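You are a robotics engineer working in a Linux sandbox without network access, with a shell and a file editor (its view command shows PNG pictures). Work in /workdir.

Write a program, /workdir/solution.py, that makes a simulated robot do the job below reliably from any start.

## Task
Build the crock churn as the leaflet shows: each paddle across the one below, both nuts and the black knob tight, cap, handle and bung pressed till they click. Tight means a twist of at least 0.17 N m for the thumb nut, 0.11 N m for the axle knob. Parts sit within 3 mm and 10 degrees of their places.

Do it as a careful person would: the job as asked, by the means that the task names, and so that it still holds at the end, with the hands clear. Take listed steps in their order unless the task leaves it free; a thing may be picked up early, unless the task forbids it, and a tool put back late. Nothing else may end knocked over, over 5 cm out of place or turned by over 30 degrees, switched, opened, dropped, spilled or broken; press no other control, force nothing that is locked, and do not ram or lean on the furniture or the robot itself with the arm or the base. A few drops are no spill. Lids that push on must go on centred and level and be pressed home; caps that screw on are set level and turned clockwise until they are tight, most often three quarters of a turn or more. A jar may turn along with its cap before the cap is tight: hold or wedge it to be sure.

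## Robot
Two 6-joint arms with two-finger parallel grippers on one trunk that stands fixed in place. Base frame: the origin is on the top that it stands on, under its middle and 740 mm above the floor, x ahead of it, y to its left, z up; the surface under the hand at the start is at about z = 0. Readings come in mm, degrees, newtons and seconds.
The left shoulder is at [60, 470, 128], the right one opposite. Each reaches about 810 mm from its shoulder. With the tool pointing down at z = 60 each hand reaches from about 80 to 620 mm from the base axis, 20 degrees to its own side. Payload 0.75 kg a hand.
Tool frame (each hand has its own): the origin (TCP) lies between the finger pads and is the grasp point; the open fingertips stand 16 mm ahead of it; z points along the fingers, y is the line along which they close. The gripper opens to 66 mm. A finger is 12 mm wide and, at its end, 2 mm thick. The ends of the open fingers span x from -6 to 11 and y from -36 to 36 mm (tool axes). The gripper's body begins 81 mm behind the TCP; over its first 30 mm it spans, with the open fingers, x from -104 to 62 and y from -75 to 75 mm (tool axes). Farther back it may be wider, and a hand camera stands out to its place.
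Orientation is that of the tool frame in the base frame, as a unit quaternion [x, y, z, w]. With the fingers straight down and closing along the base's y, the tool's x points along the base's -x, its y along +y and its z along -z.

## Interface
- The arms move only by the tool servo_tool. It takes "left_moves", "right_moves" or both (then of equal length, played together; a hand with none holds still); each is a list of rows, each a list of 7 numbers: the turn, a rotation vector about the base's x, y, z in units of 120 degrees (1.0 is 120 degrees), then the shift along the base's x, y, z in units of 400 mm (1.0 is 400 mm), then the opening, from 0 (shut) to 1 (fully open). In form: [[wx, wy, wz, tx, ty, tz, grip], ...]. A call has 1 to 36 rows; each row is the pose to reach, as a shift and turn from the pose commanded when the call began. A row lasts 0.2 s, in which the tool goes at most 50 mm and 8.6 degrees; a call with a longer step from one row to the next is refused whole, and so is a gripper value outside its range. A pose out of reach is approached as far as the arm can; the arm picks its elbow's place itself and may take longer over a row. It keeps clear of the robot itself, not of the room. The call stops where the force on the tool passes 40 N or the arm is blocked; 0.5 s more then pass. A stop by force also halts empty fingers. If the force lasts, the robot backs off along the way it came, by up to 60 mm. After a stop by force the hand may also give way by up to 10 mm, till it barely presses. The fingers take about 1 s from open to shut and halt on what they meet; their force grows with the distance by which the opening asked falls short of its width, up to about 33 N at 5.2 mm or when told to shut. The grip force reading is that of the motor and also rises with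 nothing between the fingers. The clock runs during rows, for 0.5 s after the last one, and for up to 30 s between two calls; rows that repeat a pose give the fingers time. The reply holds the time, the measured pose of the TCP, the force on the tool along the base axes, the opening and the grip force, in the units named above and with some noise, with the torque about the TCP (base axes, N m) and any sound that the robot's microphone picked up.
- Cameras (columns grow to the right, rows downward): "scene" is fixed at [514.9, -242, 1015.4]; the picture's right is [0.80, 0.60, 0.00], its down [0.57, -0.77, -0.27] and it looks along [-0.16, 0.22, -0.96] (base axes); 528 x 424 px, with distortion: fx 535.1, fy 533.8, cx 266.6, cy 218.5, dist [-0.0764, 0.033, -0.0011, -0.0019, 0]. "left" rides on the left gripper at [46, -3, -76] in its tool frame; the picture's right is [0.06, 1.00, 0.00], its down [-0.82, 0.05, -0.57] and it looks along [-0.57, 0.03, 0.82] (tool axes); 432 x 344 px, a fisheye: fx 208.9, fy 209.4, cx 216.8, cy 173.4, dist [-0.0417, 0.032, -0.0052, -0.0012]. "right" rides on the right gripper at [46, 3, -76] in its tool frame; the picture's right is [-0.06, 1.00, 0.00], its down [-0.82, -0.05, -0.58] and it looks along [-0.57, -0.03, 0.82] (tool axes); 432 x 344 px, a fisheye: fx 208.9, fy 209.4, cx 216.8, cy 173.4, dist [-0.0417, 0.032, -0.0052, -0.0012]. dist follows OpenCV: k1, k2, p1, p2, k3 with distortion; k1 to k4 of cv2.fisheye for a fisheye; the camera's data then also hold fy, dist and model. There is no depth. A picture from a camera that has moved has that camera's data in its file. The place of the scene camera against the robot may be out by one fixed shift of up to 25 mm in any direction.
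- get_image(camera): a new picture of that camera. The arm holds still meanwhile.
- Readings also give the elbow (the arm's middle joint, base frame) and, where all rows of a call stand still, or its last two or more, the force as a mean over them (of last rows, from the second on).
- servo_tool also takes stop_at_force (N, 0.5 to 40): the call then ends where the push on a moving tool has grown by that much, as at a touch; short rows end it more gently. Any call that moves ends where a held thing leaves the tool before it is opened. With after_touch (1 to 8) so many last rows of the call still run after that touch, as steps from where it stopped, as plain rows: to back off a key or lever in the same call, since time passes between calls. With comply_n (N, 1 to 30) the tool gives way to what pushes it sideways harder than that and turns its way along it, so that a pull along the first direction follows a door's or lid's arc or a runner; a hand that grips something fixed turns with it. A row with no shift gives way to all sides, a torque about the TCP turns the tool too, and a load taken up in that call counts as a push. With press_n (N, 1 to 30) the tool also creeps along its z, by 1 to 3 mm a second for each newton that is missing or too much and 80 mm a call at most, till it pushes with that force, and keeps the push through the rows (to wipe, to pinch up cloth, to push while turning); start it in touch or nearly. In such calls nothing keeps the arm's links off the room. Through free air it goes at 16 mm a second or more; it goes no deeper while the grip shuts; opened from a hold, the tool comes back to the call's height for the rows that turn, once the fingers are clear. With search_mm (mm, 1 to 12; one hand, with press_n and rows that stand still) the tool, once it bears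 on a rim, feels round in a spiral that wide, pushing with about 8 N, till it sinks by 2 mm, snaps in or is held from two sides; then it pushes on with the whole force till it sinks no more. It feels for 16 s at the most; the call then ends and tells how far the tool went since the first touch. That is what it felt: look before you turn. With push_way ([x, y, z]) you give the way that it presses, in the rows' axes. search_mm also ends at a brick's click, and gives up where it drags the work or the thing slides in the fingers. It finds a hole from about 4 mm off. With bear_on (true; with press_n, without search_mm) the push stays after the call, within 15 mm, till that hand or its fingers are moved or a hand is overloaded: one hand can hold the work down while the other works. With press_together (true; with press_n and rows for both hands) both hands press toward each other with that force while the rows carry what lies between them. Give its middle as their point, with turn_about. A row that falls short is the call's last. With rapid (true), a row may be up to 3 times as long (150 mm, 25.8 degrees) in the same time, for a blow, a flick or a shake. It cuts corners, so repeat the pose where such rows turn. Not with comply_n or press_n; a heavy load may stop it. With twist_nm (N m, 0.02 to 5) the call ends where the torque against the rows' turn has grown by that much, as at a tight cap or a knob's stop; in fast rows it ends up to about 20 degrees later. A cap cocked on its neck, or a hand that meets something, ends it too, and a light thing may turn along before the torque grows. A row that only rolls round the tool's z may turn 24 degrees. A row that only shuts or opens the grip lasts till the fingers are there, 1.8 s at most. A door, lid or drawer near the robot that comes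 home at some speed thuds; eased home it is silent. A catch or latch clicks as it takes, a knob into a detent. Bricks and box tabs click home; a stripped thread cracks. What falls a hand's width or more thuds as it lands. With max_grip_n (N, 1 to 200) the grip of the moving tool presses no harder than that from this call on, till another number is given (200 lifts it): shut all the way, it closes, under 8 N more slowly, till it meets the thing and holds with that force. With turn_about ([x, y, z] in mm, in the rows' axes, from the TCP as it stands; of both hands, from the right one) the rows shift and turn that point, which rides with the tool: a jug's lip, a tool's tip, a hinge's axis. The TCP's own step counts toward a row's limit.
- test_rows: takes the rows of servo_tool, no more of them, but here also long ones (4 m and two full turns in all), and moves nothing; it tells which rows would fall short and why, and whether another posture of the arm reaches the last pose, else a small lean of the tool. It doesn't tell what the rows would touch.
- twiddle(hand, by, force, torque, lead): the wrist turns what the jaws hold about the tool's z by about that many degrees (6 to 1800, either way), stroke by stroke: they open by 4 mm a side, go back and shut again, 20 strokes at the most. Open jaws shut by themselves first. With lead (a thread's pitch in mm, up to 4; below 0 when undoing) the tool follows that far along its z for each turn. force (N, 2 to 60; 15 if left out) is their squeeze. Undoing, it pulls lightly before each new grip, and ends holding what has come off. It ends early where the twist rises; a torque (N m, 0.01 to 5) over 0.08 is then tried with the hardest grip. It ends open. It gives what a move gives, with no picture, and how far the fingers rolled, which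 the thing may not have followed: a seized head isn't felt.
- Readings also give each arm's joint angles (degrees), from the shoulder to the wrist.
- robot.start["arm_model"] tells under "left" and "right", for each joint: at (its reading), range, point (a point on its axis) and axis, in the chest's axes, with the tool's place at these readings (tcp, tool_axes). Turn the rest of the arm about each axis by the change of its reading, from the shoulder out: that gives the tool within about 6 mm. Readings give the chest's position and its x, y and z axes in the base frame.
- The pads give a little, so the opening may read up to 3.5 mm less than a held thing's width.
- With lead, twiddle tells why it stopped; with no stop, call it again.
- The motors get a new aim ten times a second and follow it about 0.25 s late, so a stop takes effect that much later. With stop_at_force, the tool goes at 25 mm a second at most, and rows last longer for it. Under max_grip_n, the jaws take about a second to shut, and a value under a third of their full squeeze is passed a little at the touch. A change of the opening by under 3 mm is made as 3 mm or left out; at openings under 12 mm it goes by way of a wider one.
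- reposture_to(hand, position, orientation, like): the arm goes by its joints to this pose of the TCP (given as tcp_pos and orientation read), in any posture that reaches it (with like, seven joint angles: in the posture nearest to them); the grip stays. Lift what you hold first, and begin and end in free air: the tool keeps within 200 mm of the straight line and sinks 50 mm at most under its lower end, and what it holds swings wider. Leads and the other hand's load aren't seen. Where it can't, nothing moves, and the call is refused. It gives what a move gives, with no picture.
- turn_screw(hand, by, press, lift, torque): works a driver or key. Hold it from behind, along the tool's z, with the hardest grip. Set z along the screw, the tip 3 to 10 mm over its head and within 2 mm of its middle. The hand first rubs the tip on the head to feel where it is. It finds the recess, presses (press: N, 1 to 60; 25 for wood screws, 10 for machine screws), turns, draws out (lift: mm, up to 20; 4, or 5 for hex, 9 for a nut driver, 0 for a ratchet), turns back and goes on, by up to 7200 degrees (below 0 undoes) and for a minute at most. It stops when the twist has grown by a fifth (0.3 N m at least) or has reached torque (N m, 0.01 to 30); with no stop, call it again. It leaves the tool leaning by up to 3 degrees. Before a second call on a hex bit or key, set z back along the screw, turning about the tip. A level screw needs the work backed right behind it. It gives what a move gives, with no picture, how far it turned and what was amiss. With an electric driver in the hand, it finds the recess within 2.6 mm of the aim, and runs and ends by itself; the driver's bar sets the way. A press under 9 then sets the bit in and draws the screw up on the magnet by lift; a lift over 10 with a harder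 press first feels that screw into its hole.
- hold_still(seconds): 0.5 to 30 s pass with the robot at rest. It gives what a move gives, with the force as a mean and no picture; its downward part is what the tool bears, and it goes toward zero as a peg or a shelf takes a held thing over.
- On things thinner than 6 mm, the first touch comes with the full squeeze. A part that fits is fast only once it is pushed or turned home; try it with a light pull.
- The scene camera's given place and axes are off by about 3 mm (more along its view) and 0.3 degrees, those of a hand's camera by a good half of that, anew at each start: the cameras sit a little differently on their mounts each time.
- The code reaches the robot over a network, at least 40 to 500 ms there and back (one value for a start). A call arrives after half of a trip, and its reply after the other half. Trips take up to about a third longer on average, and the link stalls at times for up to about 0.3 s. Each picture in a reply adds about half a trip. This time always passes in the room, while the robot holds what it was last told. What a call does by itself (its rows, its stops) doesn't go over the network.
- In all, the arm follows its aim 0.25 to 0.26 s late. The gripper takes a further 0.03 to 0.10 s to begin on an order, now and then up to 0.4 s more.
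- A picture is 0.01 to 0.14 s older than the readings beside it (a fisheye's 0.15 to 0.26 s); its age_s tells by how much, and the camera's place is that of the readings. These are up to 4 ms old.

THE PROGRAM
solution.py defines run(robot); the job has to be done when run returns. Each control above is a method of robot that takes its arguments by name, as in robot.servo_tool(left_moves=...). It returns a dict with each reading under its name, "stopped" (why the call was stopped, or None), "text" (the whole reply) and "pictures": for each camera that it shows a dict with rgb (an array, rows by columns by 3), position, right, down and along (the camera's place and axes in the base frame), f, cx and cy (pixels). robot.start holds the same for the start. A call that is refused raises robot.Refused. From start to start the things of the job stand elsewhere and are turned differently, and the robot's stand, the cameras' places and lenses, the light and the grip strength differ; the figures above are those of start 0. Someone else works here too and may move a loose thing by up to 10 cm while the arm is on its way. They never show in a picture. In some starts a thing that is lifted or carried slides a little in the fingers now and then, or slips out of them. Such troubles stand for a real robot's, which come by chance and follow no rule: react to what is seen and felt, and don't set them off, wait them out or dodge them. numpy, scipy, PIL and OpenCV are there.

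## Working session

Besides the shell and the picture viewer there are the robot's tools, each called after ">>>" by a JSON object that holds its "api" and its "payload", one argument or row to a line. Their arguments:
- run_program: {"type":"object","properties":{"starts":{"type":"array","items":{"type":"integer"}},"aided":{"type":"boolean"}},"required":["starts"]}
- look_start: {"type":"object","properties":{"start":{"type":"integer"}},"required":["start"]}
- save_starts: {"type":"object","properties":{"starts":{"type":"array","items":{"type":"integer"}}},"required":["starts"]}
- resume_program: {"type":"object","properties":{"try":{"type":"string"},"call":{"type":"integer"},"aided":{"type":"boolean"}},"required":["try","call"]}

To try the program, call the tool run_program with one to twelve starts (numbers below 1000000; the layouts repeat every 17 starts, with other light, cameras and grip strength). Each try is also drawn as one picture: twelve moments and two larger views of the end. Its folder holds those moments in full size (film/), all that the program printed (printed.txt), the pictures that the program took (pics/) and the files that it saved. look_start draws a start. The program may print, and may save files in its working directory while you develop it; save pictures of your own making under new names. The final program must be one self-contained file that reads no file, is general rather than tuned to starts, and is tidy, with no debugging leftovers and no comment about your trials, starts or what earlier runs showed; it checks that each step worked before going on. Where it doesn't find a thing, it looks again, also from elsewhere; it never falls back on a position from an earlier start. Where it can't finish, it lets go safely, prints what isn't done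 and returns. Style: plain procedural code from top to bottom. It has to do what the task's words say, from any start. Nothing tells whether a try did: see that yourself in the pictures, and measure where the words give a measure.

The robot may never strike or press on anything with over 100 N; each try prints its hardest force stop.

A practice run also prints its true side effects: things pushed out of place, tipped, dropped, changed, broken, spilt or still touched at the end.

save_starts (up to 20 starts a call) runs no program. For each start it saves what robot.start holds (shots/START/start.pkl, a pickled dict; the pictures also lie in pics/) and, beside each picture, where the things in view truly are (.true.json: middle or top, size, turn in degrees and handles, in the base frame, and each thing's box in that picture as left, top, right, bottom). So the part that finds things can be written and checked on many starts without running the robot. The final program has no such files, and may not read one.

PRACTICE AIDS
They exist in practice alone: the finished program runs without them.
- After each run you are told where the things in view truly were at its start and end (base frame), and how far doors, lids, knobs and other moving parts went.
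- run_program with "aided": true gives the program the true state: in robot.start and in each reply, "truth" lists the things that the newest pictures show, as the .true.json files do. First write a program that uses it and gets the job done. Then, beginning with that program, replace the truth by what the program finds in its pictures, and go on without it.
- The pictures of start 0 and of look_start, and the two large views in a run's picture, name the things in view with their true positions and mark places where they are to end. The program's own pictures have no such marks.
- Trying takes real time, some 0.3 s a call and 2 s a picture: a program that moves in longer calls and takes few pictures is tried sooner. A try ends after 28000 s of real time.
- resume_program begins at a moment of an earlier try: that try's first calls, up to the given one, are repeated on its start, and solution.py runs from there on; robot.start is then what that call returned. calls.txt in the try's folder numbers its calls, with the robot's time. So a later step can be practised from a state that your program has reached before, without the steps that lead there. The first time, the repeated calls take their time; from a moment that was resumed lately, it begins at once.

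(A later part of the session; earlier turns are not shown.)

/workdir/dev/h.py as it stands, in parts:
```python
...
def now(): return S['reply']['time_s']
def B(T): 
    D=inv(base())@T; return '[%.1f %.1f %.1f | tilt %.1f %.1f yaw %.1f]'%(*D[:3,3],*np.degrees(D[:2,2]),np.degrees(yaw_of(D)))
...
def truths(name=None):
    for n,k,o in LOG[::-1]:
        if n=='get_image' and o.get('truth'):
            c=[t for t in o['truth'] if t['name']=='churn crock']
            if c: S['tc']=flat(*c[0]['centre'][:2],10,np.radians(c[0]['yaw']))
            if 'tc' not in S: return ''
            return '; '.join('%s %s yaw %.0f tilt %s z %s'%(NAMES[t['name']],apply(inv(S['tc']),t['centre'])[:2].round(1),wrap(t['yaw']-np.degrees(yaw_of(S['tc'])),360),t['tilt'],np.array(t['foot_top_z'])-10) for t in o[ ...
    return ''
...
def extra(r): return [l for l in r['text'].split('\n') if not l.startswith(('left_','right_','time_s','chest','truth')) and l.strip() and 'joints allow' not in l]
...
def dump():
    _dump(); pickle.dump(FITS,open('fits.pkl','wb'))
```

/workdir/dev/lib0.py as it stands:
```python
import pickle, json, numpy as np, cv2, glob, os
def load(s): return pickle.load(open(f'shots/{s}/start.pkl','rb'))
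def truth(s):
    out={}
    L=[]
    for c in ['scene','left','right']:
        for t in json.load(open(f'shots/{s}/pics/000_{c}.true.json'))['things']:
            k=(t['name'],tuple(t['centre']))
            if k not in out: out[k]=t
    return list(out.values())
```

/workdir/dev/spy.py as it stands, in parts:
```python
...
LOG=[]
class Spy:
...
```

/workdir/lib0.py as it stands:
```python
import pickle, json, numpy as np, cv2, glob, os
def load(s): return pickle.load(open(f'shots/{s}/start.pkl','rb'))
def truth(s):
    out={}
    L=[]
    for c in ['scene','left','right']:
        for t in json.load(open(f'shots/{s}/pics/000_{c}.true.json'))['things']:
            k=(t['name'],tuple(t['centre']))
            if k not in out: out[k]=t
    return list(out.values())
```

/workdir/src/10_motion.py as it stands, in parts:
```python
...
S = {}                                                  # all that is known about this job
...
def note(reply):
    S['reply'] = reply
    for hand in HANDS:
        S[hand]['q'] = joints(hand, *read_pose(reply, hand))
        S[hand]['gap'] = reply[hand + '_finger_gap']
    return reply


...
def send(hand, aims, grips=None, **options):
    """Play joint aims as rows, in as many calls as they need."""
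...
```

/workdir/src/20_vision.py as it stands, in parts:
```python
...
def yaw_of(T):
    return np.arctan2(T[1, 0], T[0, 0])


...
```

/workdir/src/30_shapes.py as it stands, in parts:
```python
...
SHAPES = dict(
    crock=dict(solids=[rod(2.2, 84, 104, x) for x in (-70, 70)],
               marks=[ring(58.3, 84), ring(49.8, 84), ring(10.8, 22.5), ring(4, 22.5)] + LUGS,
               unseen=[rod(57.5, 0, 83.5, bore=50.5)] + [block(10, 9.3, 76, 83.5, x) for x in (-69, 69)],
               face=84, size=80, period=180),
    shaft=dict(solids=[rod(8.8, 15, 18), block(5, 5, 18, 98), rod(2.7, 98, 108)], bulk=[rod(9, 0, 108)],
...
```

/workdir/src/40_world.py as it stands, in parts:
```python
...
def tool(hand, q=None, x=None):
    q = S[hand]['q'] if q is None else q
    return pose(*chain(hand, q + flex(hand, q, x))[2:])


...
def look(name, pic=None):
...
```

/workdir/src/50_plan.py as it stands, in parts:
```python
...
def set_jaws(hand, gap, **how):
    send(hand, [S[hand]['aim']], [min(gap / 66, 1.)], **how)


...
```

```bash
cd /workdir && cat dev/h.py dev/truthworld.py dev/spy.py dev/e8.py dev/e9.py dev/e10.py dev/env.py
```

```text
import traceback, glob
def now(): return S['reply']['time_s']
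def B(T): 
    D=inv(base())@T; return '[%.1f %.1f %.1f | tilt %.1f %.1f yaw %.1f]'%(*D[:3,3],*np.degrees(D[:2,2]),np.degrees(yaw_of(D)))
def key(r): return '%.2f_%.1f_%.1f'%(r['time_s'],r['left_tcp_pos'][0],r['right_tcp_pos'][0])
def checkpoint(tag):
    note(S['robot'].hold_still(seconds=.5))
    d={k:v for k,v in S.items() if k not in('robot',)}
    pickle.dump(d,open('/workdir/ck/%s.pkl'%key(S['reply']),'wb')); print('== CHECKPOINT',tag,'call',S['calls0']+len(LOG)-1,'t',now()); dump()
def restore(robot):
    if robot.start['time_s']>0:
        num=lambda k:np.array([float(x) for x in k.split('_')]); me=num(key(robot.start))
        f=min(glob.glob('/workdir/ck/*.pkl'),key=lambda f:norm((num(os.path.basename(f)[:-4])-me)*(5,1,1))); print('restore',f,me)
        S.update(pickle.load(open(f,'rb')))
        for t in S['things']: t['shape']=SHAPES[t['name']]
        return True
def traced(name,show):
    f=globals()[name]
    def g(*a,**k):
        r=f(*a,**k)
        try: print('%6.1f #%d %s %s'%(now(),len(LOG)-1,name,show(r,*a,**k)))
        except Exception as e: print(name,'?',repr(e))
        return r
    globals()[name]=g
def truths(name=None):
    for n,k,o in LOG[::-1]:
        if n=='get_image' and o.get('truth'):
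            c=[t for t in o['truth'] if t['name']=='churn crock']
            if c: S['tc']=flat(*c[0]['centre'][:2],10,np.radians(c[0]['yaw']))
            if 'tc' not in S: return ''
            return '; '.join('%s %s yaw %.0f tilt %s z %s'%(NAMES[t['name']],apply(inv(S['tc']),t['centre'])[:2].round(1),wrap(t['yaw']-np.degrees(yaw_of(S['tc'])),360),t['tilt'],np.array(t['foot_top_z'])-10) for t in o['truth'] if t['name'] in NAMES and NAMES[t['name']]==name)
    return ''
def G_(T): 
    D=T@np.diag([1,-1,-1,1]); return '%s rot %s'%(T[:3,3].round(2),np.degrees(np.r_[D[:2,2],yaw_of(D)]).round(1))
def extra(r): return [l for l in r['text'].split('\n') if not l.startswith(('left_','right_','time_s','chest','truth')) and l.strip() and 'joints allow' not in l]
traced('see_lying',lambda r,v,t,*a:'%s %s %.2f %s'%(t['name'],r,t.get('score',0),B(where(t))))
traced('see_held',lambda r,v,t,*a:'%s %.2f %s gap %.1f'%(t['name'],r,G_(t['pose']),S[t['hand']]['gap']))
traced('see_landmark',lambda r,*a:'%.2f %s'%(r,np.r_[S['x'][36:38],np.degrees(S['x'][38]),S['x'][39]].round(1)))
traced('see_built',lambda r,v,t,*a:'%s %.2f %s'%(t['name'],r,B(where(t))))
traced('settle',lambda r,h,T,p,*a:'%.2f askew %s'%(r,np.degrees(apart(tool(h,wrist_for(h,T,p)),T)[3:]).round(1)))
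def held_(h):
    t=S[h]['held']; return B(where(t)) if t else 'tool '+B(tool(h))
traced('dip',lambda r,h,d,*a,**k:'%.1f -> %s F %s %s'%(d,held_(h),r[h+'_wrist_force'],extra(r) or ''))
traced('come_above',lambda r,h,T,d,*a:'dq %s'%(np.degrees(S[h]['q']-above(h,T,d)).round(2),))
def _go(r,h,T,*a,**k):
    t=S[h]['held']
    return '%s miss %s F %s %s %s'%(h,(inv(base())[:3,:3]@(tool(h)[:3,3]-T[:3,3])).round(1),r[h+'_wrist_force'],B(where(t)) if t else '',extra(r) or '')
traced('go',_go)
traced('travel',lambda r,h,T,**k:'%s miss %s'%(h,(tool(h)[:3,3]-T[:3,3]).round(1)))
traced('set_jaws',lambda r,h,g,**k:'%.1f -> %.1f %s'%(g,S[h]['gap'],extra(S['reply']) or ''))
traced('plan_direct',lambda r,*a:'%s %.0f'%(r.get('hand'),r['cost'])) if 0 else 0
def begin(robot):
    robot=Spy(robot); S['robot']=robot; st=robot.start
    if restore(robot):
        S['calls0']=0; return
    for h in HANDS: new_arm(st,h)
    note(st); S['calls0']=0; S['done']=0
    start_filter(st); world_from_truth(st['truth'])
    for h in HANDS: reposture(h,S[h]['q'])
FITS=[]
_fit=fit
def fit(view,shape,T,spread,others=(),*a,**k):
    r=_fit(view,shape,T,spread,others,*a,**k)
    nm=lambda s:([n for n,x in SHAPES.items() if x is s]+[None])[0]
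    FITS.append(dict(call=len(LOG)-1,name=nm(shape),T0=T,T=r[0],score=r[2],spread=spread,prior=k.get('prior'),others=[(nm(s),U) for s,U in others],clear=np.packbits(view['clear']),cam=view.get('name'),C=camera(view) if 'name' in view else None,base=base()))
    return r
_dump=dump
def dump():
    _dump(); pickle.dump(FITS,open('fits.pkl','wb'))
NAMES={'churn crock':'crock','gear plate':'plate','churn paddle':'paddle','dasher shaft':'shaft','brass pinion':'pinion','crank wheel':'wheel','thumb nut':'nut','shaft cap':'cap','axle knob':'knob','crank handle':'handle','cork bung':'bung','crock churn leaflet':'leaflet'}
def world_from_truth(truth):
    S['things']=[]
    for t in truth:
        n=NAMES.get(t['name'])
        if not n: continue
        x,y=t['centre'][:2]; yaw=np.radians(t['yaw']); z=t['foot_top_z'][0]-10
        if n=='crock':
            S['x'][36:39]=x,y,yaw; S['cov'][36,36]=S['cov'][37,37]=16; S['cov'][38,38]=.02**2
            S['landmark']=th=dict(name=n,shape=SHAPES[n],pose=np.eye(4),state='built')
        else: th=dict(name=n,shape=SHAPES[n],pose=flat(x,y,z,yaw),state='fixed' if n=='leaflet' else 'lying')
        if n=='leaflet': S['leaflet']=th
        S['things'].append(th)
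    S['things'].append(dict(name='socket',shape=SHAPES['socket'],pose=part('shaft')['pose'].copy(),state='fixed'))
    S['things'].append(dict(name='rack',shape=SHAPES['rack'],pose=part('plate')['pose'].copy(),state='fixed'))
    S['board']=cv2.convexHull(np.array([where(t)[:2,3] for t in S['things'] if t['state']=='lying'],np.float32))
import pickle, os, time
LOG=[]
class Spy:
    def __init__(s, r):
        s.r=r; s.start=r.start; s.Refused=r.Refused
        LOG.append(('start',{},r.start))
    def __getattr__(s, n):
        f=getattr(s.r,n)
        def g(**k):
            o=f(**k); LOG.append((n,k,o)); return o
        return g
def dump():
    pickle.dump(LOG,open('log.pkl','wb'))
np.set_printoptions(suppress=True,precision=2,linewidth=200)
def run(robot):
    begin(robot)
    try:
        for n,job in enumerate(jobs()):
            if n<S['done']: continue
            if n>=6: break
            thing=min([t for t in S['things'] if t['name']==job['name'] and t['state']=='lying'],key=lambda t:norm((where(t)-seat(job))[:2,3]))
            print('-----',n,job['name'])
            fetch(thing,job)
            slide_on(thing,job)
            v=look(thing['hand']); print('TRUTH',truths(job['name'])); see_landmark(v)
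            S['done']=n+1; checkpoint(job['name'])
    except Exception: print(traceback.format_exc())
    for h in HANDS: print(h,np.degrees(S['x'][SLOT[h]:SLOT[h]+9]))
    dump()
def tw(hand,thing,job,**k):
    r=note(S['robot'].twiddle(hand=hand,**k)); lose_aim(hand); S[hand]['grip']=S[hand]['gap']/66
    print('%.1f #%d twiddle'%(now(),len(LOG)-1),k,'h %.1f'%height_of(thing,job),B(where(thing)),'gap',S[hand]['gap'],r['stopped'],extra(r))
    look(hand); print('TRUTH',truths(thing['name']))
def run(robot):
    begin(robot)
    try:
        S['things'].append(dict(name='rack',shape=SHAPES['rack'],pose=flat(z=-10)@base()@flat(-240,30,12),state='fixed'))
        pl=part('plate'); v=look(pl['hand']); see_built(v,pl,np.array([1,1,1,.01,.01,.02]))
        S['landmark']=pl
        for n,job in enumerate(jobs()):
            if n<S['done']: continue
            if n>=8: break
            thing=min([t for t in S['things'] if t['name']==job['name'] and t['state']=='lying'],key=lambda t:norm((where(t)-seat(job))[:2,3]))
            print('-----',n,job['name'])
            fetch(thing,job); hand=thing['hand']
            bring(thing,job)
            checkpoint('over stud')
            go(hand,over(thing,job,job['entry']-6),2,learn=False)
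            look(hand); print('TRUTH',truths('nut'))
            tw(hand,thing,job,by=360,lead=1.)
            tw(hand,thing,job,by=1080,lead=1.,torque=.2)
            tw(hand,thing,job,by=1080,lead=1.,torque=.2)
            release(thing,job)
            v=look(hand); print('TRUTH',truths(job['name'])); see_landmark(v)
            reposture(hand,S[hand]['q'])
            S['done']=n+1; checkpoint(job['name'])
    except Exception: print(traceback.format_exc())
    dump()
def roll_to(hand,roll,step=20,**k):
    arm=S[hand]; a=arm['aim']; n=int(np.degrees(abs(roll-a[5]))/step)+1
    r=send(hand,[np.r_[a[:5],a[5]+(roll-a[5])*(i+1)/n] for i in range(n)],**k)
    return r
def st(tag,hand):
    r=S['reply']; arm=S[hand]
    print('%.1f #%d %s roll %.1f lag %s Tz %.3f F %s gap %.1f gf %.1f tool %s %s'%(now(),len(LOG)-1,tag,np.degrees(arm['q'][5]),np.degrees(arm['aim']-arm['q']).round(2),r[hand+'_wrist_torque'][2],r[hand+'_wrist_force'],arm['gap'],r[hand+'_grip_force'],B(tool(hand)),extra(r) or ''))
def run(robot):
    begin(robot)
    try:
        n=S['done']; job=jobs()[n]; thing=S['right']['held']; hand='right'
        job.update(turn=yaw_of(inv(seat(job))@where(thing)),fall=0)
        go(hand,over(thing,job,job['clear']+24),10)
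        come_above(hand, over(thing, job, job['clear']), 8); sight(thing,job)
        engage(thing,job)
        look(hand); print('TRUTH',truths('nut'))
        let_go(thing,'built',seat(job)@flat(z=6,yaw=job['turn']),33)
        look(hand); print('TRUTH',truths('nut'))
        go(hand,raised(tool(hand),20),10,learn=False)
        roll_to(hand,np.radians(-120)); st('back',hand)
        see_built(look(hand),thing,np.array([1,1,1.5,.02,.02,.01]))
        W=where(thing); T=pose(np.r_[W[:2,3],seat(job)[2,3]+5+16],about(2,yaw_of(tool(hand)))@about(0,np.pi))
        come_above(hand,T,10); settle(hand,T,PINCH,10,.3); dip(hand,(tool(hand)-T)[2,3],learn=False); st('there',hand)
        see_built(look(hand),thing,np.array([1,1,1.5,.02,.02,.01]))
        checkpoint('round nut')
        for k in range(9):
            set_jaws(hand,0,max_grip_n=12); st('shut',hand)
            if k==0: dip(hand,3,learn=False); st('press',hand)
            hit=False
            for roll in (-60,0,60,120):
                r=roll_to(hand,np.radians(roll)); st('roll',hand)
                if S[hand]['aim'][5]-S[hand]['q'][5]>np.radians(3): hit=True; break
            set_jaws(hand,33); st('open',hand)
            look(hand); print('TRUTH',truths('nut'),np.degrees(yaw_of(S['tc'])),S['tc'][:2,3])
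            if hit: break
            roll_to(hand,np.radians(-120)); st('back',hand)
    except Exception: print(traceback.format_exc())
    dump()
import pickle,glob,sys,json,time
for _f in sorted(glob.glob('/workdir/src/*.py')): exec(compile(open(_f).read(),_f,'exec'))
np.set_printoptions(suppress=True,precision=2,linewidth=200)
def loadrun(run):
    L=pickle.load(open(f'/workdir/runs/{run}/log.pkl','rb')); out=[]; last=None
    for i,(n,k,o) in enumerate(L):
        if 'left_tcp_pos' in o: last=o
        if n=='get_image':
            v=as_view(o['pictures'][k['camera']]); v.update(hand=k['camera'],reply=last,truth=o.get('truth'),call=i); out.append(v)
    return L,out
def zoom(rgb,box,sc):
    x0,y0,x1,y1=box
    return cv2.resize(rgb[y0:y1,x0:x1],None,fx=sc,fy=sc,interpolation=cv2.INTER_CUBIC)[...,::-1].copy()
def overlay(v,items,size=440,half=None,label=''):
    uvs=[seen_edges(v,it[0],it[1],it[2] if len(it)>2 else ())[1] for it in items]; uv=np.vstack(uvs)
    if len(uv)==0: uv=np.array([[216.,172]])
    c=(uv.min(0)+uv.max(0))/2; H,W=v['rgb'].shape[:2]; h=int(half or min(np.ptp(uv,axis=0).max()/2+10,H/2))
    x0=int(np.clip(c[0]-h,0,W-2*h)); y0=int(np.clip(c[1]-h,0,H-2*h)); sc=size/(2*h)
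    im=zoom(v['rgb'],(x0,y0,x0+2*h,y0+2*h),sc)
    for u,col in zip(uvs,[(0,255,0),(255,0,255),(255,255,0),(0,0,255)]*9):
        for a,b in u: cv2.circle(im,(int(round((a-x0+.5)*sc-.5)),int(round((b-y0+.5)*sc-.5))),1,col,-1)
    cv2.putText(im,label,(3,14),0,.5,(0,255,255),1)
    return im
def tile(ims,cols,out='/workdir/pics/a.png'):
    H=max(i.shape[0] for i in ims); W=max(i.shape[1] for i in ims)
    ims=[cv2.copyMakeBorder(i,0,H-i.shape[0],0,W-i.shape[1],0) for i in ims]
    while len(ims)%cols: ims.append(ims[0]*0)
    cv2.imwrite(out,np.vstack([np.hstack(ims[i:i+cols]) for i in range(0,len(ims),cols)]))
def tr(truth,name): return [t for t in truth if name in t['name']]
def tpose(t): return flat(t['centre'][0],t['centre'][1],t['foot_top_z'][0],np.radians(t['yaw']))
def bundle(make,par,free,items,reaches=(2.5,2,1.5,1.2,1.2),verbose=True):
    """items: [view,T,spread,prior]; fits dims and poses"""
    global shaded
    par=dict(par); par0=dict(par); real=shaded
    for reach in reaches:
        A=np.eye(len(free))*.3; b=np.array([par0[k]-par[k] for k in free])*.3; keep=[]
        for it in items:
            v,T,spread,prior=it
            eye=inv(T)[:3,3]; rec=[]
            def sh(s,P,e): rec.append(real(s,P,e)); return rec[-1]
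            shaded=sh; E=outline(make(par),eye); shaded=lambda s,P,e: rec[0]
            uv=pixels(v,apply(T,E[:,:3])); al=pixels(v,apply(T,E[:,:3]+.1*E[:,3:]))-uv; n=al[:,::-1]*(1,-1)/(np.linalg.norm(al,axis=1)[:,None]+1e-12)
            Jp=np.column_stack([((pixels(v,apply(T,outline(make({**par,k:par[k]+1e-6}),eye)[:,:3]))-uv)*n).sum(1)/1e-6 for k in free])
            shaded=real
            J=np.column_stack([((pixels(v,apply(nudged(T,d),E[:,:3]))-uv)*n).sum(1)/1e-3 for d in np.eye(6)*1e-3])
            ok=sample(v['clear'],uv,cv2.INTER_NEAREST)>0
            off,st=nearest_edges(v,uv,n,reach); w=ok*np.clip((st-5)/25,0,1)/(1+(off/(.3*reach))**2)/.25
            K=np.diag(1/np.square(spread)); H=J.T@(J*w[:,None])+K; g=J.T@(w*off)+K@apart(T,prior); X=J.T@(Jp*w[:,None])
            A+=Jp.T@(Jp*w[:,None])-X.T@np.linalg.solve(H,X); b+=Jp.T@(w*off)-X.T@np.linalg.solve(H,g); keep.append((H,g,X))
        d=np.linalg.solve(A,b)
        for k,x in zip(free,d): par[k]+=x
        for it,(H,g,X) in zip(items,keep): it[1]=nudged(it[1],np.linalg.solve(H,g-X@d))
    if verbose: print(' '.join('%s=%.2f(%.2f)'%(k,par[k],s) for k,s in zip(free,np.sqrt(np.diag(inv(A))))))
    return par
def loadfits(run):
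    L=pickle.load(open(f'/workdir/runs/{run}/log.pkl','rb')); F=pickle.load(open(f'/workdir/runs/{run}/fits.pkl','rb')); out=[]; views={}
    for f in F:
        if not f['name'] or not f['cam']: continue
        c=f['call']
        while f['cam'] not in L[c][2].get('pictures',{}): c-=1
        if c not in views:
            v=as_view(L[c][2]['pictures'][f['cam']]); v['clear']=np.unpackbits(f['clear'])[:v['clear'].size].reshape(v['clear'].shape); v['truth']=L[c][2].get('truth'); views[c]=v
        f['view']=views[c]; f['run']=run; f['others']=[(SHAPES[n],U) for n,U in f['others'] if n]; out.append(f)
    return L,out
def showfits(F,cols=5,size=380,half=None):
    tile([overlay(f['view'],[(SHAPES[f['name']],f['T'],f['others'])],size,half,'#%d %s %.2f'%(f['call'],f['name'],f['score'])) for f in F],cols)
```

View /workdir/start0/pics/000_scene.png

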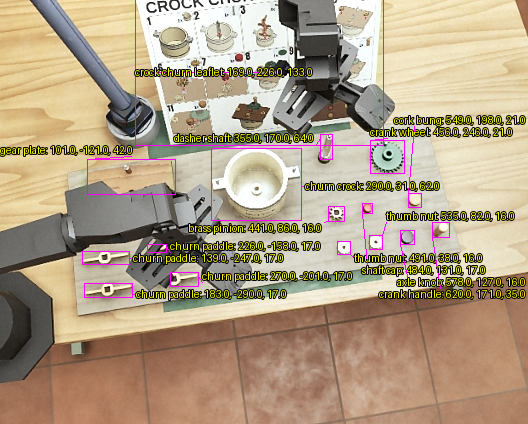

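```bash
cd /workdir && ls runs pics ck && tail -60 runs/013_start1/printed.txt | cut -c1-220
```

```text
ck:
110.80_369.0_321.8.pkl
146.70_367.6_286.4.pkl
179.80_369.0_322.0.pkl
199.30_367.6_294.2.pkl
248.60_369.0_321.6.pkl
249.80_367.6_288.5.pkl
298.60_367.6_316.2.pkl
322.90_369.0_324.0.pkl
363.90_369.0_348.1.pkl
37.10_369.5_323.1.pkl
433.20_365.7_370.3.pkl
462.80_365.5_372.8.pkl
469.20_365.6_366.4.pkl
47.90_284.7_369.9.pkl
502.10_281.0_364.4.pkl
554.30_281.0_364.2.pkl
94.80_368.0_289.2.pkl

pics:
a.png
b.png
m0.png
m1.png

runs:
002_start1
003_start1
004_start1
005_start1
005_start4
006_start14
007_start0
007_start15
007_start8
008_start1
009_start11
009_start14
010_start0
010_start1
011_start1
012_start1
013_start1
 500.0 #54 set_jaws 0.0 -> 24.1 
500.0 #54 shut roll -119.9 lag [ 0.19  0.87 -0.65  0.13 -0.1  -0.09] Tz -0.170 F [-1.3, -1.1, 0.6] gap 24.1 gf 9.5 tool [-71.3 -1.1 112.7 | tilt 0.1 0.6 yaw -143.1] 
501.2 #55 roll roll -61.0 lag [ 0.23  0.9  -0.61  0.04  0.    0.99] Tz 0.150 F [-4.0, -6.8, -0.3] gap 22.7 gf 10.0 tool [-71.2 -1.6 112.6 | tilt 0.2 0.5 yaw 158.0] 
502.3 #56 roll roll -1.0 lag [ 0.19  0.87 -0.66  0.21  0.05  0.98] Tz 0.160 F [1.4, -0.9, 0.0] gap 22.6 gf 9.7 tool [-71.5 -1.6 112.6 | tilt 0.1 0.4 yaw 98.0] 
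503.5 #57 roll roll 59.0 lag [ 0.24  0.85 -0.77  0.23  0.08  0.96] Tz 0.130 F [-4.1, -4.8, -0.1] gap 22.6 gf 10.0 tool [-72.0 -1.2 112.2 | tilt 0.0 0.5 yaw 37.9] 
504.6 #58 roll roll 119.2 lag [ 0.27  0.94 -0.68  0.18 -0.11  0.76] Tz 0.170 F [3.4, 2.9, 2.5] gap 22.6 gf 9.9 tool [-72.2 -0.9 112.0 | tilt 0.1 0.7 yaw -22.3] 
 505.6 #59 set_jaws 33.0 -> 32.6 
505.6 #59 open roll 119.6 lag [ 0.23  0.85 -0.81  0.04  0.15  0.42] Tz 0.130 F [-1.1, -2.9, -1.3] gap 32.6 gf 0.1 tool [-71.3 -1.2 112.0 | tilt 0.2 0.5 yaw -22.6] 
TRUTH nut [-70.7   0. ] yaw 45 tilt 0 z [ 98. 110.]; nut [ 207.2 -139.3] yaw 0 tilt 0 z [ 0. 12.] 135.0 [322. -60.]
509.7 #63 back roll -119.0 lag [ 0.22  0.9  -0.7   0.25  0.2  -1.01] Tz -0.130 F [5.9, 5.0, 1.7] gap 32.6 gf 0.0 tool [-71.9 -1.9 112.2 | tilt 0.0 0.3 yaw -144.0] 
 511.1 #64 set_jaws 0.0 -> 24.1 
511.1 #64 shut roll -119.8 lag [ 0.21  0.89 -0.75  0.13  0.02 -0.19] Tz -0.130 F [-3.1, -3.9, 0.6] gap 24.1 gf 9.8 tool [-71.4 -1.1 112.0 | tilt 0.1 0.6 yaw -143.2] 
512.8 #65 roll roll -60.2 lag [ 0.22  0.92 -0.73  0.04  0.13  0.15] Tz 0.150 F [2.4, 0.7, 1.5] gap 22.6 gf 9.8 tool [-71.2 -1.5 111.9 | tilt 0.2 0.5 yaw 157.1] 
513.9 #66 roll roll -0.8 lag [ 0.21  0.89 -0.79  0.16  0.09  0.79] Tz 0.130 F [-4.2, -6.2, -0.1] gap 22.6 gf 9.6 tool [-71.5 -1.2 111.8 | tilt 0.1 0.5 yaw 97.8] 
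515.1 #67 roll roll 59.3 lag [ 0.22  0.9  -0.8   0.3   0.06  0.7 ] Tz 0.100 F [0.7, -1.8, 0.0] gap 22.6 gf 9.7 tool [-72.1 -1.0 111.7 | tilt -0.0 0.6 yaw 37.7] 
516.2 #68 roll roll 119.2 lag [ 0.22  0.94 -0.77  0.31 -0.12  0.77] Tz 0.120 F [-1.7, -3.8, -0.3] gap 22.6 gf 10.0 tool [-72.1 -0.5 111.5 | tilt -0.1 0.8 yaw -22.2] 
 517.2 #69 set_jaws 33.0 -> 32.6 
517.2 #69 open roll 119.8 lag [ 0.24  0.94 -0.73  0.16  0.17  0.25] Tz 0.130 F [0.4, -0.5, 0.0] gap 32.6 gf 0.1 tool [-71.7 -1.7 111.7 | tilt 0.1 0.4 yaw -22.8] 
TRUTH nut [-70.   -0.7] yaw -180 tilt 0 z [ 98. 110.]; nut [ 207.9 -140. ] yaw 0 tilt 0 z [ 0. 12.] 135.0 [322. -61.]
521.3 #73 back roll -119.2 lag [ 0.22  0.96 -0.18  0.13 -0.49 -0.76] Tz -0.120 F [-6.8, -7.4, -1.8] gap 32.6 gf 0.1 tool [-71.4 -1.8 114.4 | tilt 0.1 0.6 yaw -143.8] 
 523.1 #74 set_jaws 0.0 -> 24.1 
523.1 #74 shut roll -119.6 lag [ 0.21  1.   -0.11  0.26 -0.69 -0.44] Tz -0.140 F [-4.5, -7.2, -0.5] gap 24.1 gf 9.8 tool [-71.9 -1.4 114.4 | tilt -0.0 0.7 yaw -143.4] 
524.3 #75 roll roll -60.5 lag [ 0.46  0.9  -0.27  0.41 -0.53  0.5 ] Tz 0.200 F [-3.4, -5.4, -0.7] gap 22.7 gf 9.7 tool [-74.5 -1.4 114.4 | tilt -0.2 0.6 yaw 157.3] 
525.6 #76 roll roll -0.6 lag [ 0.35  1.02 -0.18  0.12 -0.75  0.64] Tz 0.140 F [2.1, 0.8, 3.7] gap 22.7 gf 10.0 tool [-72.6 -0.9 113.9 | tilt 0.1 0.9 yaw 97.5] 
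526.7 #77 roll roll 59.3 lag [ 0.22  0.97 -0.28 -0.19 -0.32  0.68] Tz 0.080 F [4.6, 3.9, 3.9] gap 22.7 gf 9.8 tool [-70.4 -1.9 113.8 | tilt 0.4 0.5 yaw 37.6] 
527.9 #78 roll roll 119.3 lag [ 0.08  1.01 -0.25  0.1   0.32  0.67] Tz 0.130 F [8.8, 9.2, 2.3] gap 22.7 gf 9.5 tool [-70.0 -4.2 113.6 | tilt 0.2 -0.1 yaw -22.2] 
 529.2 #79 set_jaws 33.0 -> 32.6 
529.2 #79 open roll 119.9 lag [ 0.07  0.98 -0.54  0.13  0.23  0.15] Tz 0.080 F [2.9, 2.7, 0.8] gap 32.6 gf 0.2 tool [-70.2 -2.7 112.4 | tilt 0.1 0.2 yaw -22.7] 
TRUTH nut [-70.7  -0.2] yaw -45 tilt 0 z [ 97. 109.]; nut [ 205.4 -142.2] yaw -1 tilt 0 z [ 0. 12.] 136.0 [323. -60.]
533.4 #83 back roll -119.3 lag [ 0.1   0.96 -0.51 -0.06 -0.27 -0.73] Tz -0.110 F [-4.7, -4.3, -1.9] gap 32.6 gf 0.1 tool [-69.9 -1.0 112.6 | tilt 0.3 0.7 yaw -143.7] 
 534.9 #84 set_jaws 0.0 -> 24.0 
534.9 #84 shut roll -119.8 lag [ 0.1   1.01 -0.27 -0.06 -0.47 -0.16] Tz -0.030 F [-1.4, -1.5, 0.1] gap 24.0 gf 9.9 tool [-69.8 -1.3 113.5 | tilt 0.3 0.7 yaw -143.1] 
536.6 #85 roll roll -60.4 lag [ 0.07  0.9  -0.45 -0.02  0.4   0.42] Tz 0.180 F [0.0, -0.8, 0.5] gap 22.7 gf 9.3 tool [-69.5 -3.6 113.5 | tilt 0.3 -0.1 yaw 157.5] 
537.8 #86 roll roll -0.8 lag [ 0.3   1.04 -0.27  0.25 -0.06  0.82] Tz 0.140 F [4.1, 2.4, 1.9] gap 22.8 gf 9.7 tool [-72.4 -2.9 113.2 | tilt 0.0 0.3 yaw 97.8] 
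539.0 #87 roll roll 59.6 lag [ 0.59  0.95 -0.48  0.46 -0.23  0.36] Tz 0.120 F [4.5, 2.3, 2.4] gap 22.8 gf 9.7 tool [-75.7 -1.6 112.8 | tilt -0.2 0.6 yaw 37.0] 
540.2 #88 roll roll 119.3 lag [ 0.69  0.93 -0.5   0.44 -0.5   0.72] Tz 0.150 F [-2.2, -5.1, -0.3] gap 22.8 gf 9.7 tool [-76.5 -0.7 112.9 | tilt -0.2 0.9 yaw -22.7] 
 541.2 #89 set_jaws 33.0 -> 32.8 
541.2 #89 open roll 119.9 lag [ 0.34  0.94 -0.49  0.27 -0.06  0.08] Tz 0.110 F [-0.5, -1.0, -0.6] gap 32.8 gf 0.1 tool [-72.9 -2.0 112.9 | tilt -0.0 0.4 yaw -23.0] 
TRUTH nut [-70.7   1.2] yaw 89 tilt 0 z [ 97. 109.]; nut [ 206.9 -142.2] yaw -1 tilt 0 z [ 0. 12.] 136.0 [324. -61.]
545.3 #93 back roll -119.4 lag [ 0.33  0.87 -0.67  0.09  0.17 -0.65] Tz -0.120 F [0.2, -0.7, 0.0] gap 32.8 gf 0.0 tool [-72.2 -2.0 112.6 | tilt 0.2 0.3 yaw -143.8] 
 546.9 #94 set_jaws 0.0 -> 24.1 
546.9 #94 shut roll -119.8 lag [ 0.29  0.91 -0.57  0.2  -0.23 -0.24] Tz -0.160 F [-1.8, -0.9, 0.6] gap 24.1 gf 9.7 tool [-72.4 -1.0 112.8 | tilt 0.1 0.7 yaw -143.3] 
548.5 #95 roll roll -60.4 lag [ 0.36  0.95 -0.6   0.15  0.16  0.37] Tz 0.140 F [3.2, 3.3, 2.1] gap 22.6 gf 9.6 tool [-72.7 -2.3 112.3 | tilt 0.1 0.3 yaw 157.2] 
549.7 #96 roll roll -0.7 lag [ 0.34  0.86 -0.71  0.36  0.14  0.74] Tz 0.150 F [-1.1, -3.7, 0.2] gap 22.6 gf 9.8 tool [-73.3 -1.8 112.5 | tilt -0.1 0.4 yaw 97.6] 
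551.0 #97 roll roll 59.5 lag [ 0.48  0.94 -0.59  0.3  -0.1   0.51] Tz 0.140 F [-4.7, -6.7, 0.6] gap 22.6 gf 9.7 tool [-74.3 -1.5 112.4 | tilt -0.0 0.6 yaw 37.3] 
552.2 #98 roll roll 119.5 lag [ 0.45  0.97 -0.56  0.42 -0.28  0.49] Tz 0.140 F [1.8, -0.7, 1.0] gap 22.6 gf 9.1 tool [-74.5 -1.0 112.2 | tilt -0.2 0.7 yaw -22.7] 
 553.1 #99 set_jaws 33.0 -> 32.6 
553.1 #99 open roll 120.1 lag [ 0.17  0.94 -0.68  0.36  0.36 -0.11] Tz 0.150 F [4.4, 4.3, 1.0] gap 32.6 gf 0.0 tool [-71.8 -2.6 112.0 | tilt -0.1 0.2 yaw -23.0] 
TRUTH nut [-69.3   0. ] yaw -135 tilt 0 z [ 96. 108.]; nut [ 210.  -139.3] yaw 0 tilt 0 z [ 0. 12.] 135.0 [324. -62.]
557.3 #103 back roll -119.0 lag [ 0.26  0.98 -0.57  0.17 -0.32 -0.95] Tz -0.120 F [-5.2, -5.9, -2.1] gap 32.6 gf 0.1 tool [-72.0 -0.7 112.2 | tilt 0.1 0.8 yaw -144.0] 
 558.6 #104 set_jaws 0.0 -> 24.1 
558.6 #104 shut roll -119.9 lag [ 0.28  0.89 -0.7   0.08 -0.35 -0.11] Tz -0.090 F [2.1, 2.0, 2.6] gap 24.1 gf 9.9 tool [-71.9 -0.0 112.3 | tilt 0.2 0.9 yaw -143.2] 
559.8 #105 roll roll -60.9 lag [ 0.34  0.97 -0.56  0.04  0.02  0.94] Tz 0.160 F [-0.8, -1.6, 0.5] gap 22.7 gf 9.5 tool [-72.2 -1.9 112.3 | tilt 0.2 0.5 yaw 157.8] 
561.0 #106 roll roll -0.8 lag [ 0.38  0.88 -0.77  0.22 -0.09  0.81] Tz 0.160 F [-2.0, -3.9, -0.1] gap 22.7 gf 9.7 tool [-73.2 -0.7 112.0 | tilt 0.0 0.7 yaw 97.6] 
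562.1 #107 roll roll 59.4 lag [ 0.4   0.97 -0.65  0.5  -0.3   0.62] Tz 0.110 F [2.8, 0.1, 1.0] gap 22.7 gf 9.7 tool [-74.3 -0.6 111.8 | tilt -0.3 0.8 yaw 37.5] 
563.3 #108 roll roll 119.4 lag [ 0.51  0.84 -0.91  0.44 -0.19  0.63] Tz 0.150 F [0.4, -1.0, 1.7] gap 22.7 gf 10.1 tool [-75.0 0.1 111.6 | tilt -0.2 0.9 yaw -22.6] 
 564.2 #109 set_jaws 33.0 -> 32.8 
564.2 #109 open roll 119.8 lag [ 0.25  0.89 -0.82  0.28  0.1   0.24] Tz 0.140 F [4.0, 3.4, 0.6] gap 32.8 gf 0.0 tool [-72.3 -1.1 111.7 | tilt -0.0 0.5 yaw -22.8] 
TRUTH nut [-70.7  -0. ] yaw 0 tilt 0 z [ 95. 107.]; nut [ 209.3 -140. ] yaw 0 tilt 0 z [ 0. 12.] 135.0 [323. -62.]
568.7 #113 back roll -119.0 lag [ 0.28  0.86 -0.79  0.13  0.02 -1.05] Tz -0.140 F [-3.6, -5.7, -1.5] gap 32.8 gf 0.0 tool [-72.0 -0.9 112.1 | tilt 0.1 0.6 yaw -144.1] 
```

```bash
cd /workdir && ls runs/013_start1 runs/013_start1/pics | head -40; cat runs/013_start1/calls.txt | tail -30 | cut -c1-200; ls shots/start1 shots/1 2>/dev/null; cat dev/mont.py; cat dev/plans.py
```

```text
runs/013_start1:
calls.txt
film
film.png
fits.pkl
log.pkl
pics
printed.txt
solution.py

runs/013_start1/pics:
318_right.json
318_right.png
322_right.json
322_right.png
324_right.json
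324_right.png
328_right.json
328_right.png
337_right.json
337_right.png
346_right.json
346_right.png
357_right.json
357_right.png
367_right.json
367_right.png
378_right.json
378_right.png
388_right.json
388_right.png
399_right.json
399_right.png
409_right.json
409_right.png
419_right.json
419_right.png
430_right.json
430_right.png
354 534.9 s servo_tool
355 536.6 s servo_tool
356 537.8 s servo_tool
357 539.0 s servo_tool
358 540.2 s servo_tool
359 541.2 s servo_tool
360 541.2 s get_image
361 542.8 s servo_tool
362 544.4 s servo_tool
363 545.3 s servo_tool
364 546.9 s servo_tool
365 548.5 s servo_tool
366 549.7 s servo_tool
367 551.0 s servo_tool
368 552.2 s servo_tool
369 553.1 s servo_tool
370 553.2 s get_image
371 554.8 s servo_tool
372 556.3 s servo_tool
373 557.3 s servo_tool
374 558.6 s servo_tool
375 559.8 s servo_tool
376 561.0 s servo_tool
377 562.1 s servo_tool
378 563.3 s servo_tool
379 564.2 s servo_tool
380 564.3 s get_image
381 566.0 s servo_tool
382 567.5 s servo_tool
383 568.7 s servo_tool
shots/1:
pics
start.pkl
import sys,cv2,numpy as np,glob
def mont(files,out,cols=3,sc=1.2,rot=False,crop=None):
    ims=[]
    for f in files:
        im=cv2.imread(f)
        if crop: im=im[crop[1]:crop[3],crop[0]:crop[2]]
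        im=cv2.resize(im,None,fx=sc,fy=sc,interpolation=cv2.INTER_CUBIC)
        if rot: im=im[::-1,::-1].copy()
        cv2.putText(im,f.split('/')[-1][:-4],(3,14),0,.5,(0,255,255),1); ims.append(im)
    H=max(i.shape[0] for i in ims); W=max(i.shape[1] for i in ims)
    ims=[cv2.copyMakeBorder(i,0,H-i.shape[0],0,W-i.shape[1],0) for i in ims]
    while len(ims)%cols: ims.append(ims[0]*0)
    cv2.imwrite(out,np.vstack([np.hstack(ims[i:i+cols]) for i in range(0,len(ims),cols)]))
exec(open('dev/env.py').read()); exec(open('dev/truthworld.py').read())
import lib0
def show(w,W): 
    if not np.isfinite(w['cost']): return 'NONE'
    T=inv(base())@W@inv(w['grasp']); U=W@inv(w['grasp']); q=joints(w['hand'],U[:3,3],U[:3,:3])
    return '%s cost %.0f lean %.0f toolx %.0f room %.0f'%(w['hand'],w['cost'],np.degrees(np.arcsin(-T[2,0])),np.degrees(yaw_of(T)),arm_room(w['hand'],q))
for s in map(int,sys.argv[1:]):
    st=lib0.load(s)
    for h in HANDS: new_arm(st,h)
    start_filter(st); world_from_truth(lib0.truth(s))
    print('start',s)
    for job in jobs():
        t0=time.time()
        c=[t for t in S['things'] if t['name']==job['name'] and t['state']=='lying']
        th=min(c,key=lambda t:norm((where(t)-seat(job))[:2,3])); at=(inv(base())@where(th))[:2,3].round()
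        way=plan_direct(th,where(th),job); txt=''
        if not np.isfinite(way['cost']):
            r=plan_fetch(th); txt='relay '+show(r,where(th))
            if np.isfinite(r['cost']):
                th.update(state='held',hand=r['hand'],pose=turned_free(th['shape'],r['grasp']))
                cost,spot=plan_spot(th,job); txt+=' shoved %.0f'%np.degrees(yaw_of(inv(r['grasp'])@th['pose']))
                if spot is not None:
                    txt+=' to %s %.0f; '%((inv(base())@spot)[:3,3].round(),np.degrees(yaw_of(inv(base())@spot))); th.update(state='lying',pose=flat(z=-10)@spot); way=plan_direct(th,where(th),job)
        print(job['name'],at,txt,show(way,where(th))+' turn %.0f fall %.0f'%(np.degrees(way['turn']),way['fall']) if np.isfinite(way['cost']) else 'NONE','%.1fs'%(time.time()-t0))
        th.update(state='built',pose=inv(base())@seat(job))
```

```bash
cd /workdir && ls shots shots/* | head -60; python - <<'E'
import json,glob
f=sorted(glob.glob('/workdir/shots/1/pics/*scene*.true.json'))
print(f); print(open(f[0]).read()[:5000])
E
```

```text
shots:
0
1
11
12
13
14
15
16
2
3
4
5
6
7
8
9

shots/0:
pics
start.pkl

shots/1:
pics
start.pkl

shots/11:
pics
start.pkl

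shots/12:
pics
start.pkl

shots/13:
pics
start.pkl

shots/14:
pics
start.pkl

shots/15:
pics
start.pkl

shots/16:
pics
start.pkl

shots/2:
pics
start.pkl

shots/3:
pics
start.pkl

shots/4:
pics
['/workdir/shots/1/pics/000_scene.true.json']
{"time_s": 0.0, "things": [{"name": "churn crock", "centre": [322.0, -60.0, 62.0], "size": [162.0, 116.0, 104.0], "yaw": 135.0, "tilt": 0, "foot_top_z": [10.0, 114.0], "box": [224, 164, 289, 218]}, {"name": "dasher shaft", "centre": [184.0, 7.0, 64.0], "size": [18.0, 18.0, 108.0], "yaw": 135.0, "tilt": 0, "foot_top_z": [10.0, 118.0]}, {"name": "churn paddle", "centre": [598.0, -216.0, 17.0], "size": [88.0, 24.0, 13.0], "yaw": 135.0, "tilt": 0, "foot_top_z": [10.0, 23.0], "box": [123, 228, 157, 238]}, {"name": "churn paddle", "centre": [509.0, -127.0, 17.0], "size": [88.0, 24.0, 13.0], "yaw": 135.0, "tilt": 0, "foot_top_z": [10.0, 23.0], "box": [171, 225, 206, 236]}, {"name": "churn paddle", "centre": [641.0, -172.0, 17.0], "size": [88.0, 24.0, 13.0], "yaw": 135.0, "tilt": 0, "foot_top_z": [10.0, 23.0], "box": [121, 251, 156, 261]}, {"name": "churn paddle", "centre": [553.0, -83.0, 17.0], "size": [88.0, 24.0, 13.0], "yaw": 135.0, "tilt": 0, "foot_top_z": [10.0, 23.0], "box": [171, 248, 206, 259]}, {"name": "gear plate", "centre": [470.0, -251.0, 42.0], "size": [166.0, 118.0, 41.0], "yaw": 135.0, "tilt": 0, "foot_top_z": [22.0, 63.0], "box": [133, 167, 197, 213]}, {"name": "brass pinion", "centre": [269.0, 92.0, 16.0], "size": [28.0, 30.0, 12.0], "yaw": 135.0, "tilt": 0, "foot_top_z": [10.0, 22.0], "box": [308, 213, 320, 225]}, {"name": "crank wheel", "centre": [110.0, 110.0, 21.0], "size": [70.0, 69.0, 22.0], "yaw": 135.0, "tilt": 0, "foot_top_z": [10.0, 32.0], "box": [344, 177, 370, 195]}, {"name": "thumb nut", "centre": [318.0, 141.0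, 16.0], "size": [25.0, 25.0, 12.0], "yaw": 135.0, "tilt": 0, "foot_top_z": [10.0, 22.0], "box": [311, 239, 321, 249]}, {"name": "thumb nut", "centre": [274.0, 185.0, 16.0], "size": [25.0, 25.0, 12.0], "yaw": 135.0, "tilt": 0, "foot_top_z": [10.0, 22.0], "box": [336, 238, 346, 248]}, {"name": "shaft cap", "centre": [225.0, 136.0, 17.0], "size": [18.0, 18.0, 14.0], "yaw": 135.0, "tilt": 0, "foot_top_z": [10.0, 24.0]}, {"name": "axle knob", "centre": [230.0, 230.0, 16.0], "size": [25.0, 25.0, 12.0], "yaw": 135.0, "tilt": 0, "foot_top_z": [10.0, 22.0], "box": [360, 237, 371, 247]}, {"name": "crank handle", "centre": [187.0, 272.0, 35.0], "size": [19.0, 19.0, 50.0], "yaw": 135.0, "tilt": 0, "foot_top_z": [10.0, 60.0], "box": [385, 232, 395, 245]}, {"name": "cork bung", "centre": [159.0, 202.0, 21.0], "size": [24.0, 24.0, 21.0], "yaw": 135.0, "tilt": 0, "foot_top_z": [10.0, 31.0], "box": [369, 210, 379, 220]}, {"name": "crock churn leaflet", "centre": [162.0, -227.0, 133.0], "size": [420.0, 193.0, 265.0], "yaw": 136.0, "tilt": 0, "foot_top_z": [0.0, 265.0], "box": [160, 43, 334, 160]}]}
```

```bash
cd /workdir && ls runs/002_start1/pics runs/003_start1/pics | grep png | tr '\n' ' '; python - <<'E'
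import cv2
im=cv2.imread('/workdir/shots/1/pics/000_scene.png'); print(im.shape)
cv2.imwrite('/workdir/pics/a.png',cv2.resize(im,None,fx=2.2,fy=2.2,interpolation=cv2.INTER_CUBIC))
E
```

```text
000_left.png 000_right.png 000_scene.png 000_left.png 000_right.png 000_scene.png 002_scene.png 004_left.png 006_left.png 009_left.png 011_left.png 013_left.png 015_left.png 017_left.png 020_scene.png (424, 528, 3)
```

View /workdir/pics/a.png

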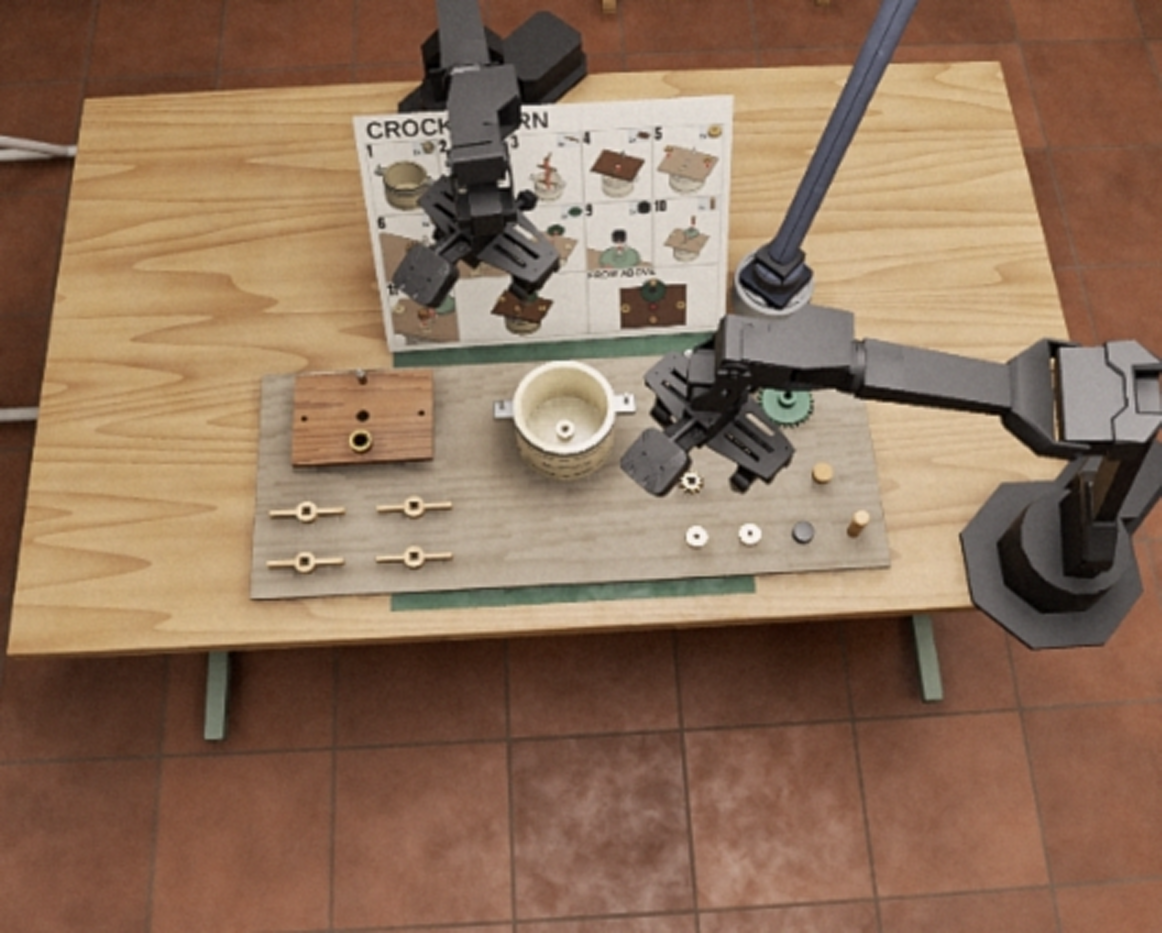

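```bash
cd /workdir && cat > dev/e11.py <<'E'
def roll_to(hand,roll,step=20,still=0,**k):
    arm=S[hand]; a=arm['aim']; n=int(np.degrees(abs(roll-a[5]))/step)+1
    aims=[np.r_[a[:5],a[5]+(roll-a[5])*(i+1)/n] for i in range(n)]
    return send(hand,aims+aims[-1:]*still,**k)
def st(tag,hand):
    r=S['reply']; arm=S[hand]
    print('%.1f #%d %s roll %.1f lag %s Tz %.3f F %s gap %.1f gf %.1f tool %s %s'%(now(),len(LOG)-1,tag,np.degrees(arm['q'][5]),np.degrees(arm['aim']-arm['q']).round(2),r[hand+'_wrist_torque'][2],r[hand+'_wrist_force'],arm['gap'],r[hand+'_grip_force'],B(tool(hand)),extra(r) or ''))
def run(robot):
    robot=Spy(robot); S.update(pickle.load(open('/workdir/ck/462.80_365.5_372.8.pkl','rb'))); S['robot']=robot; S['calls0']=0
    for t in S['things']: t['shape']=SHAPES[t['name']]
    note(robot.start); hand='right'; arm=S[hand]
    arm['aim']=arm['q']+np.radians([0.28,0.86,-0.79,0.13,0.02,-1.05]); arm['grip']=.5
    try:
        for k in range(2):
            set_jaws(hand,0,max_grip_n=12); st('shut',hand); n=0
            for roll in range(-110,121,10):
                r=roll_to(hand,np.radians(roll),5); st('roll',hand)
                if r[hand+'_wrist_torque'][2]>.24 or n:
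                    n+=1
                    look(hand); print('TRUTH',truths('nut')[:60],np.degrees(yaw_of(S['tc'])),S['tc'][:2,3])
                    if n>8: break
            set_jaws(hand,33); st('open',hand)
            look(hand); print('TRUTH',truths('nut')[:60],np.degrees(yaw_of(S['tc'])),S['tc'][:2,3])
            if n>8: break
            roll_to(hand,np.radians(-120)); st('back',hand)
    except Exception: print(traceback.format_exc())
    dump()
E
./mk e11
```

```text
(no output)
```

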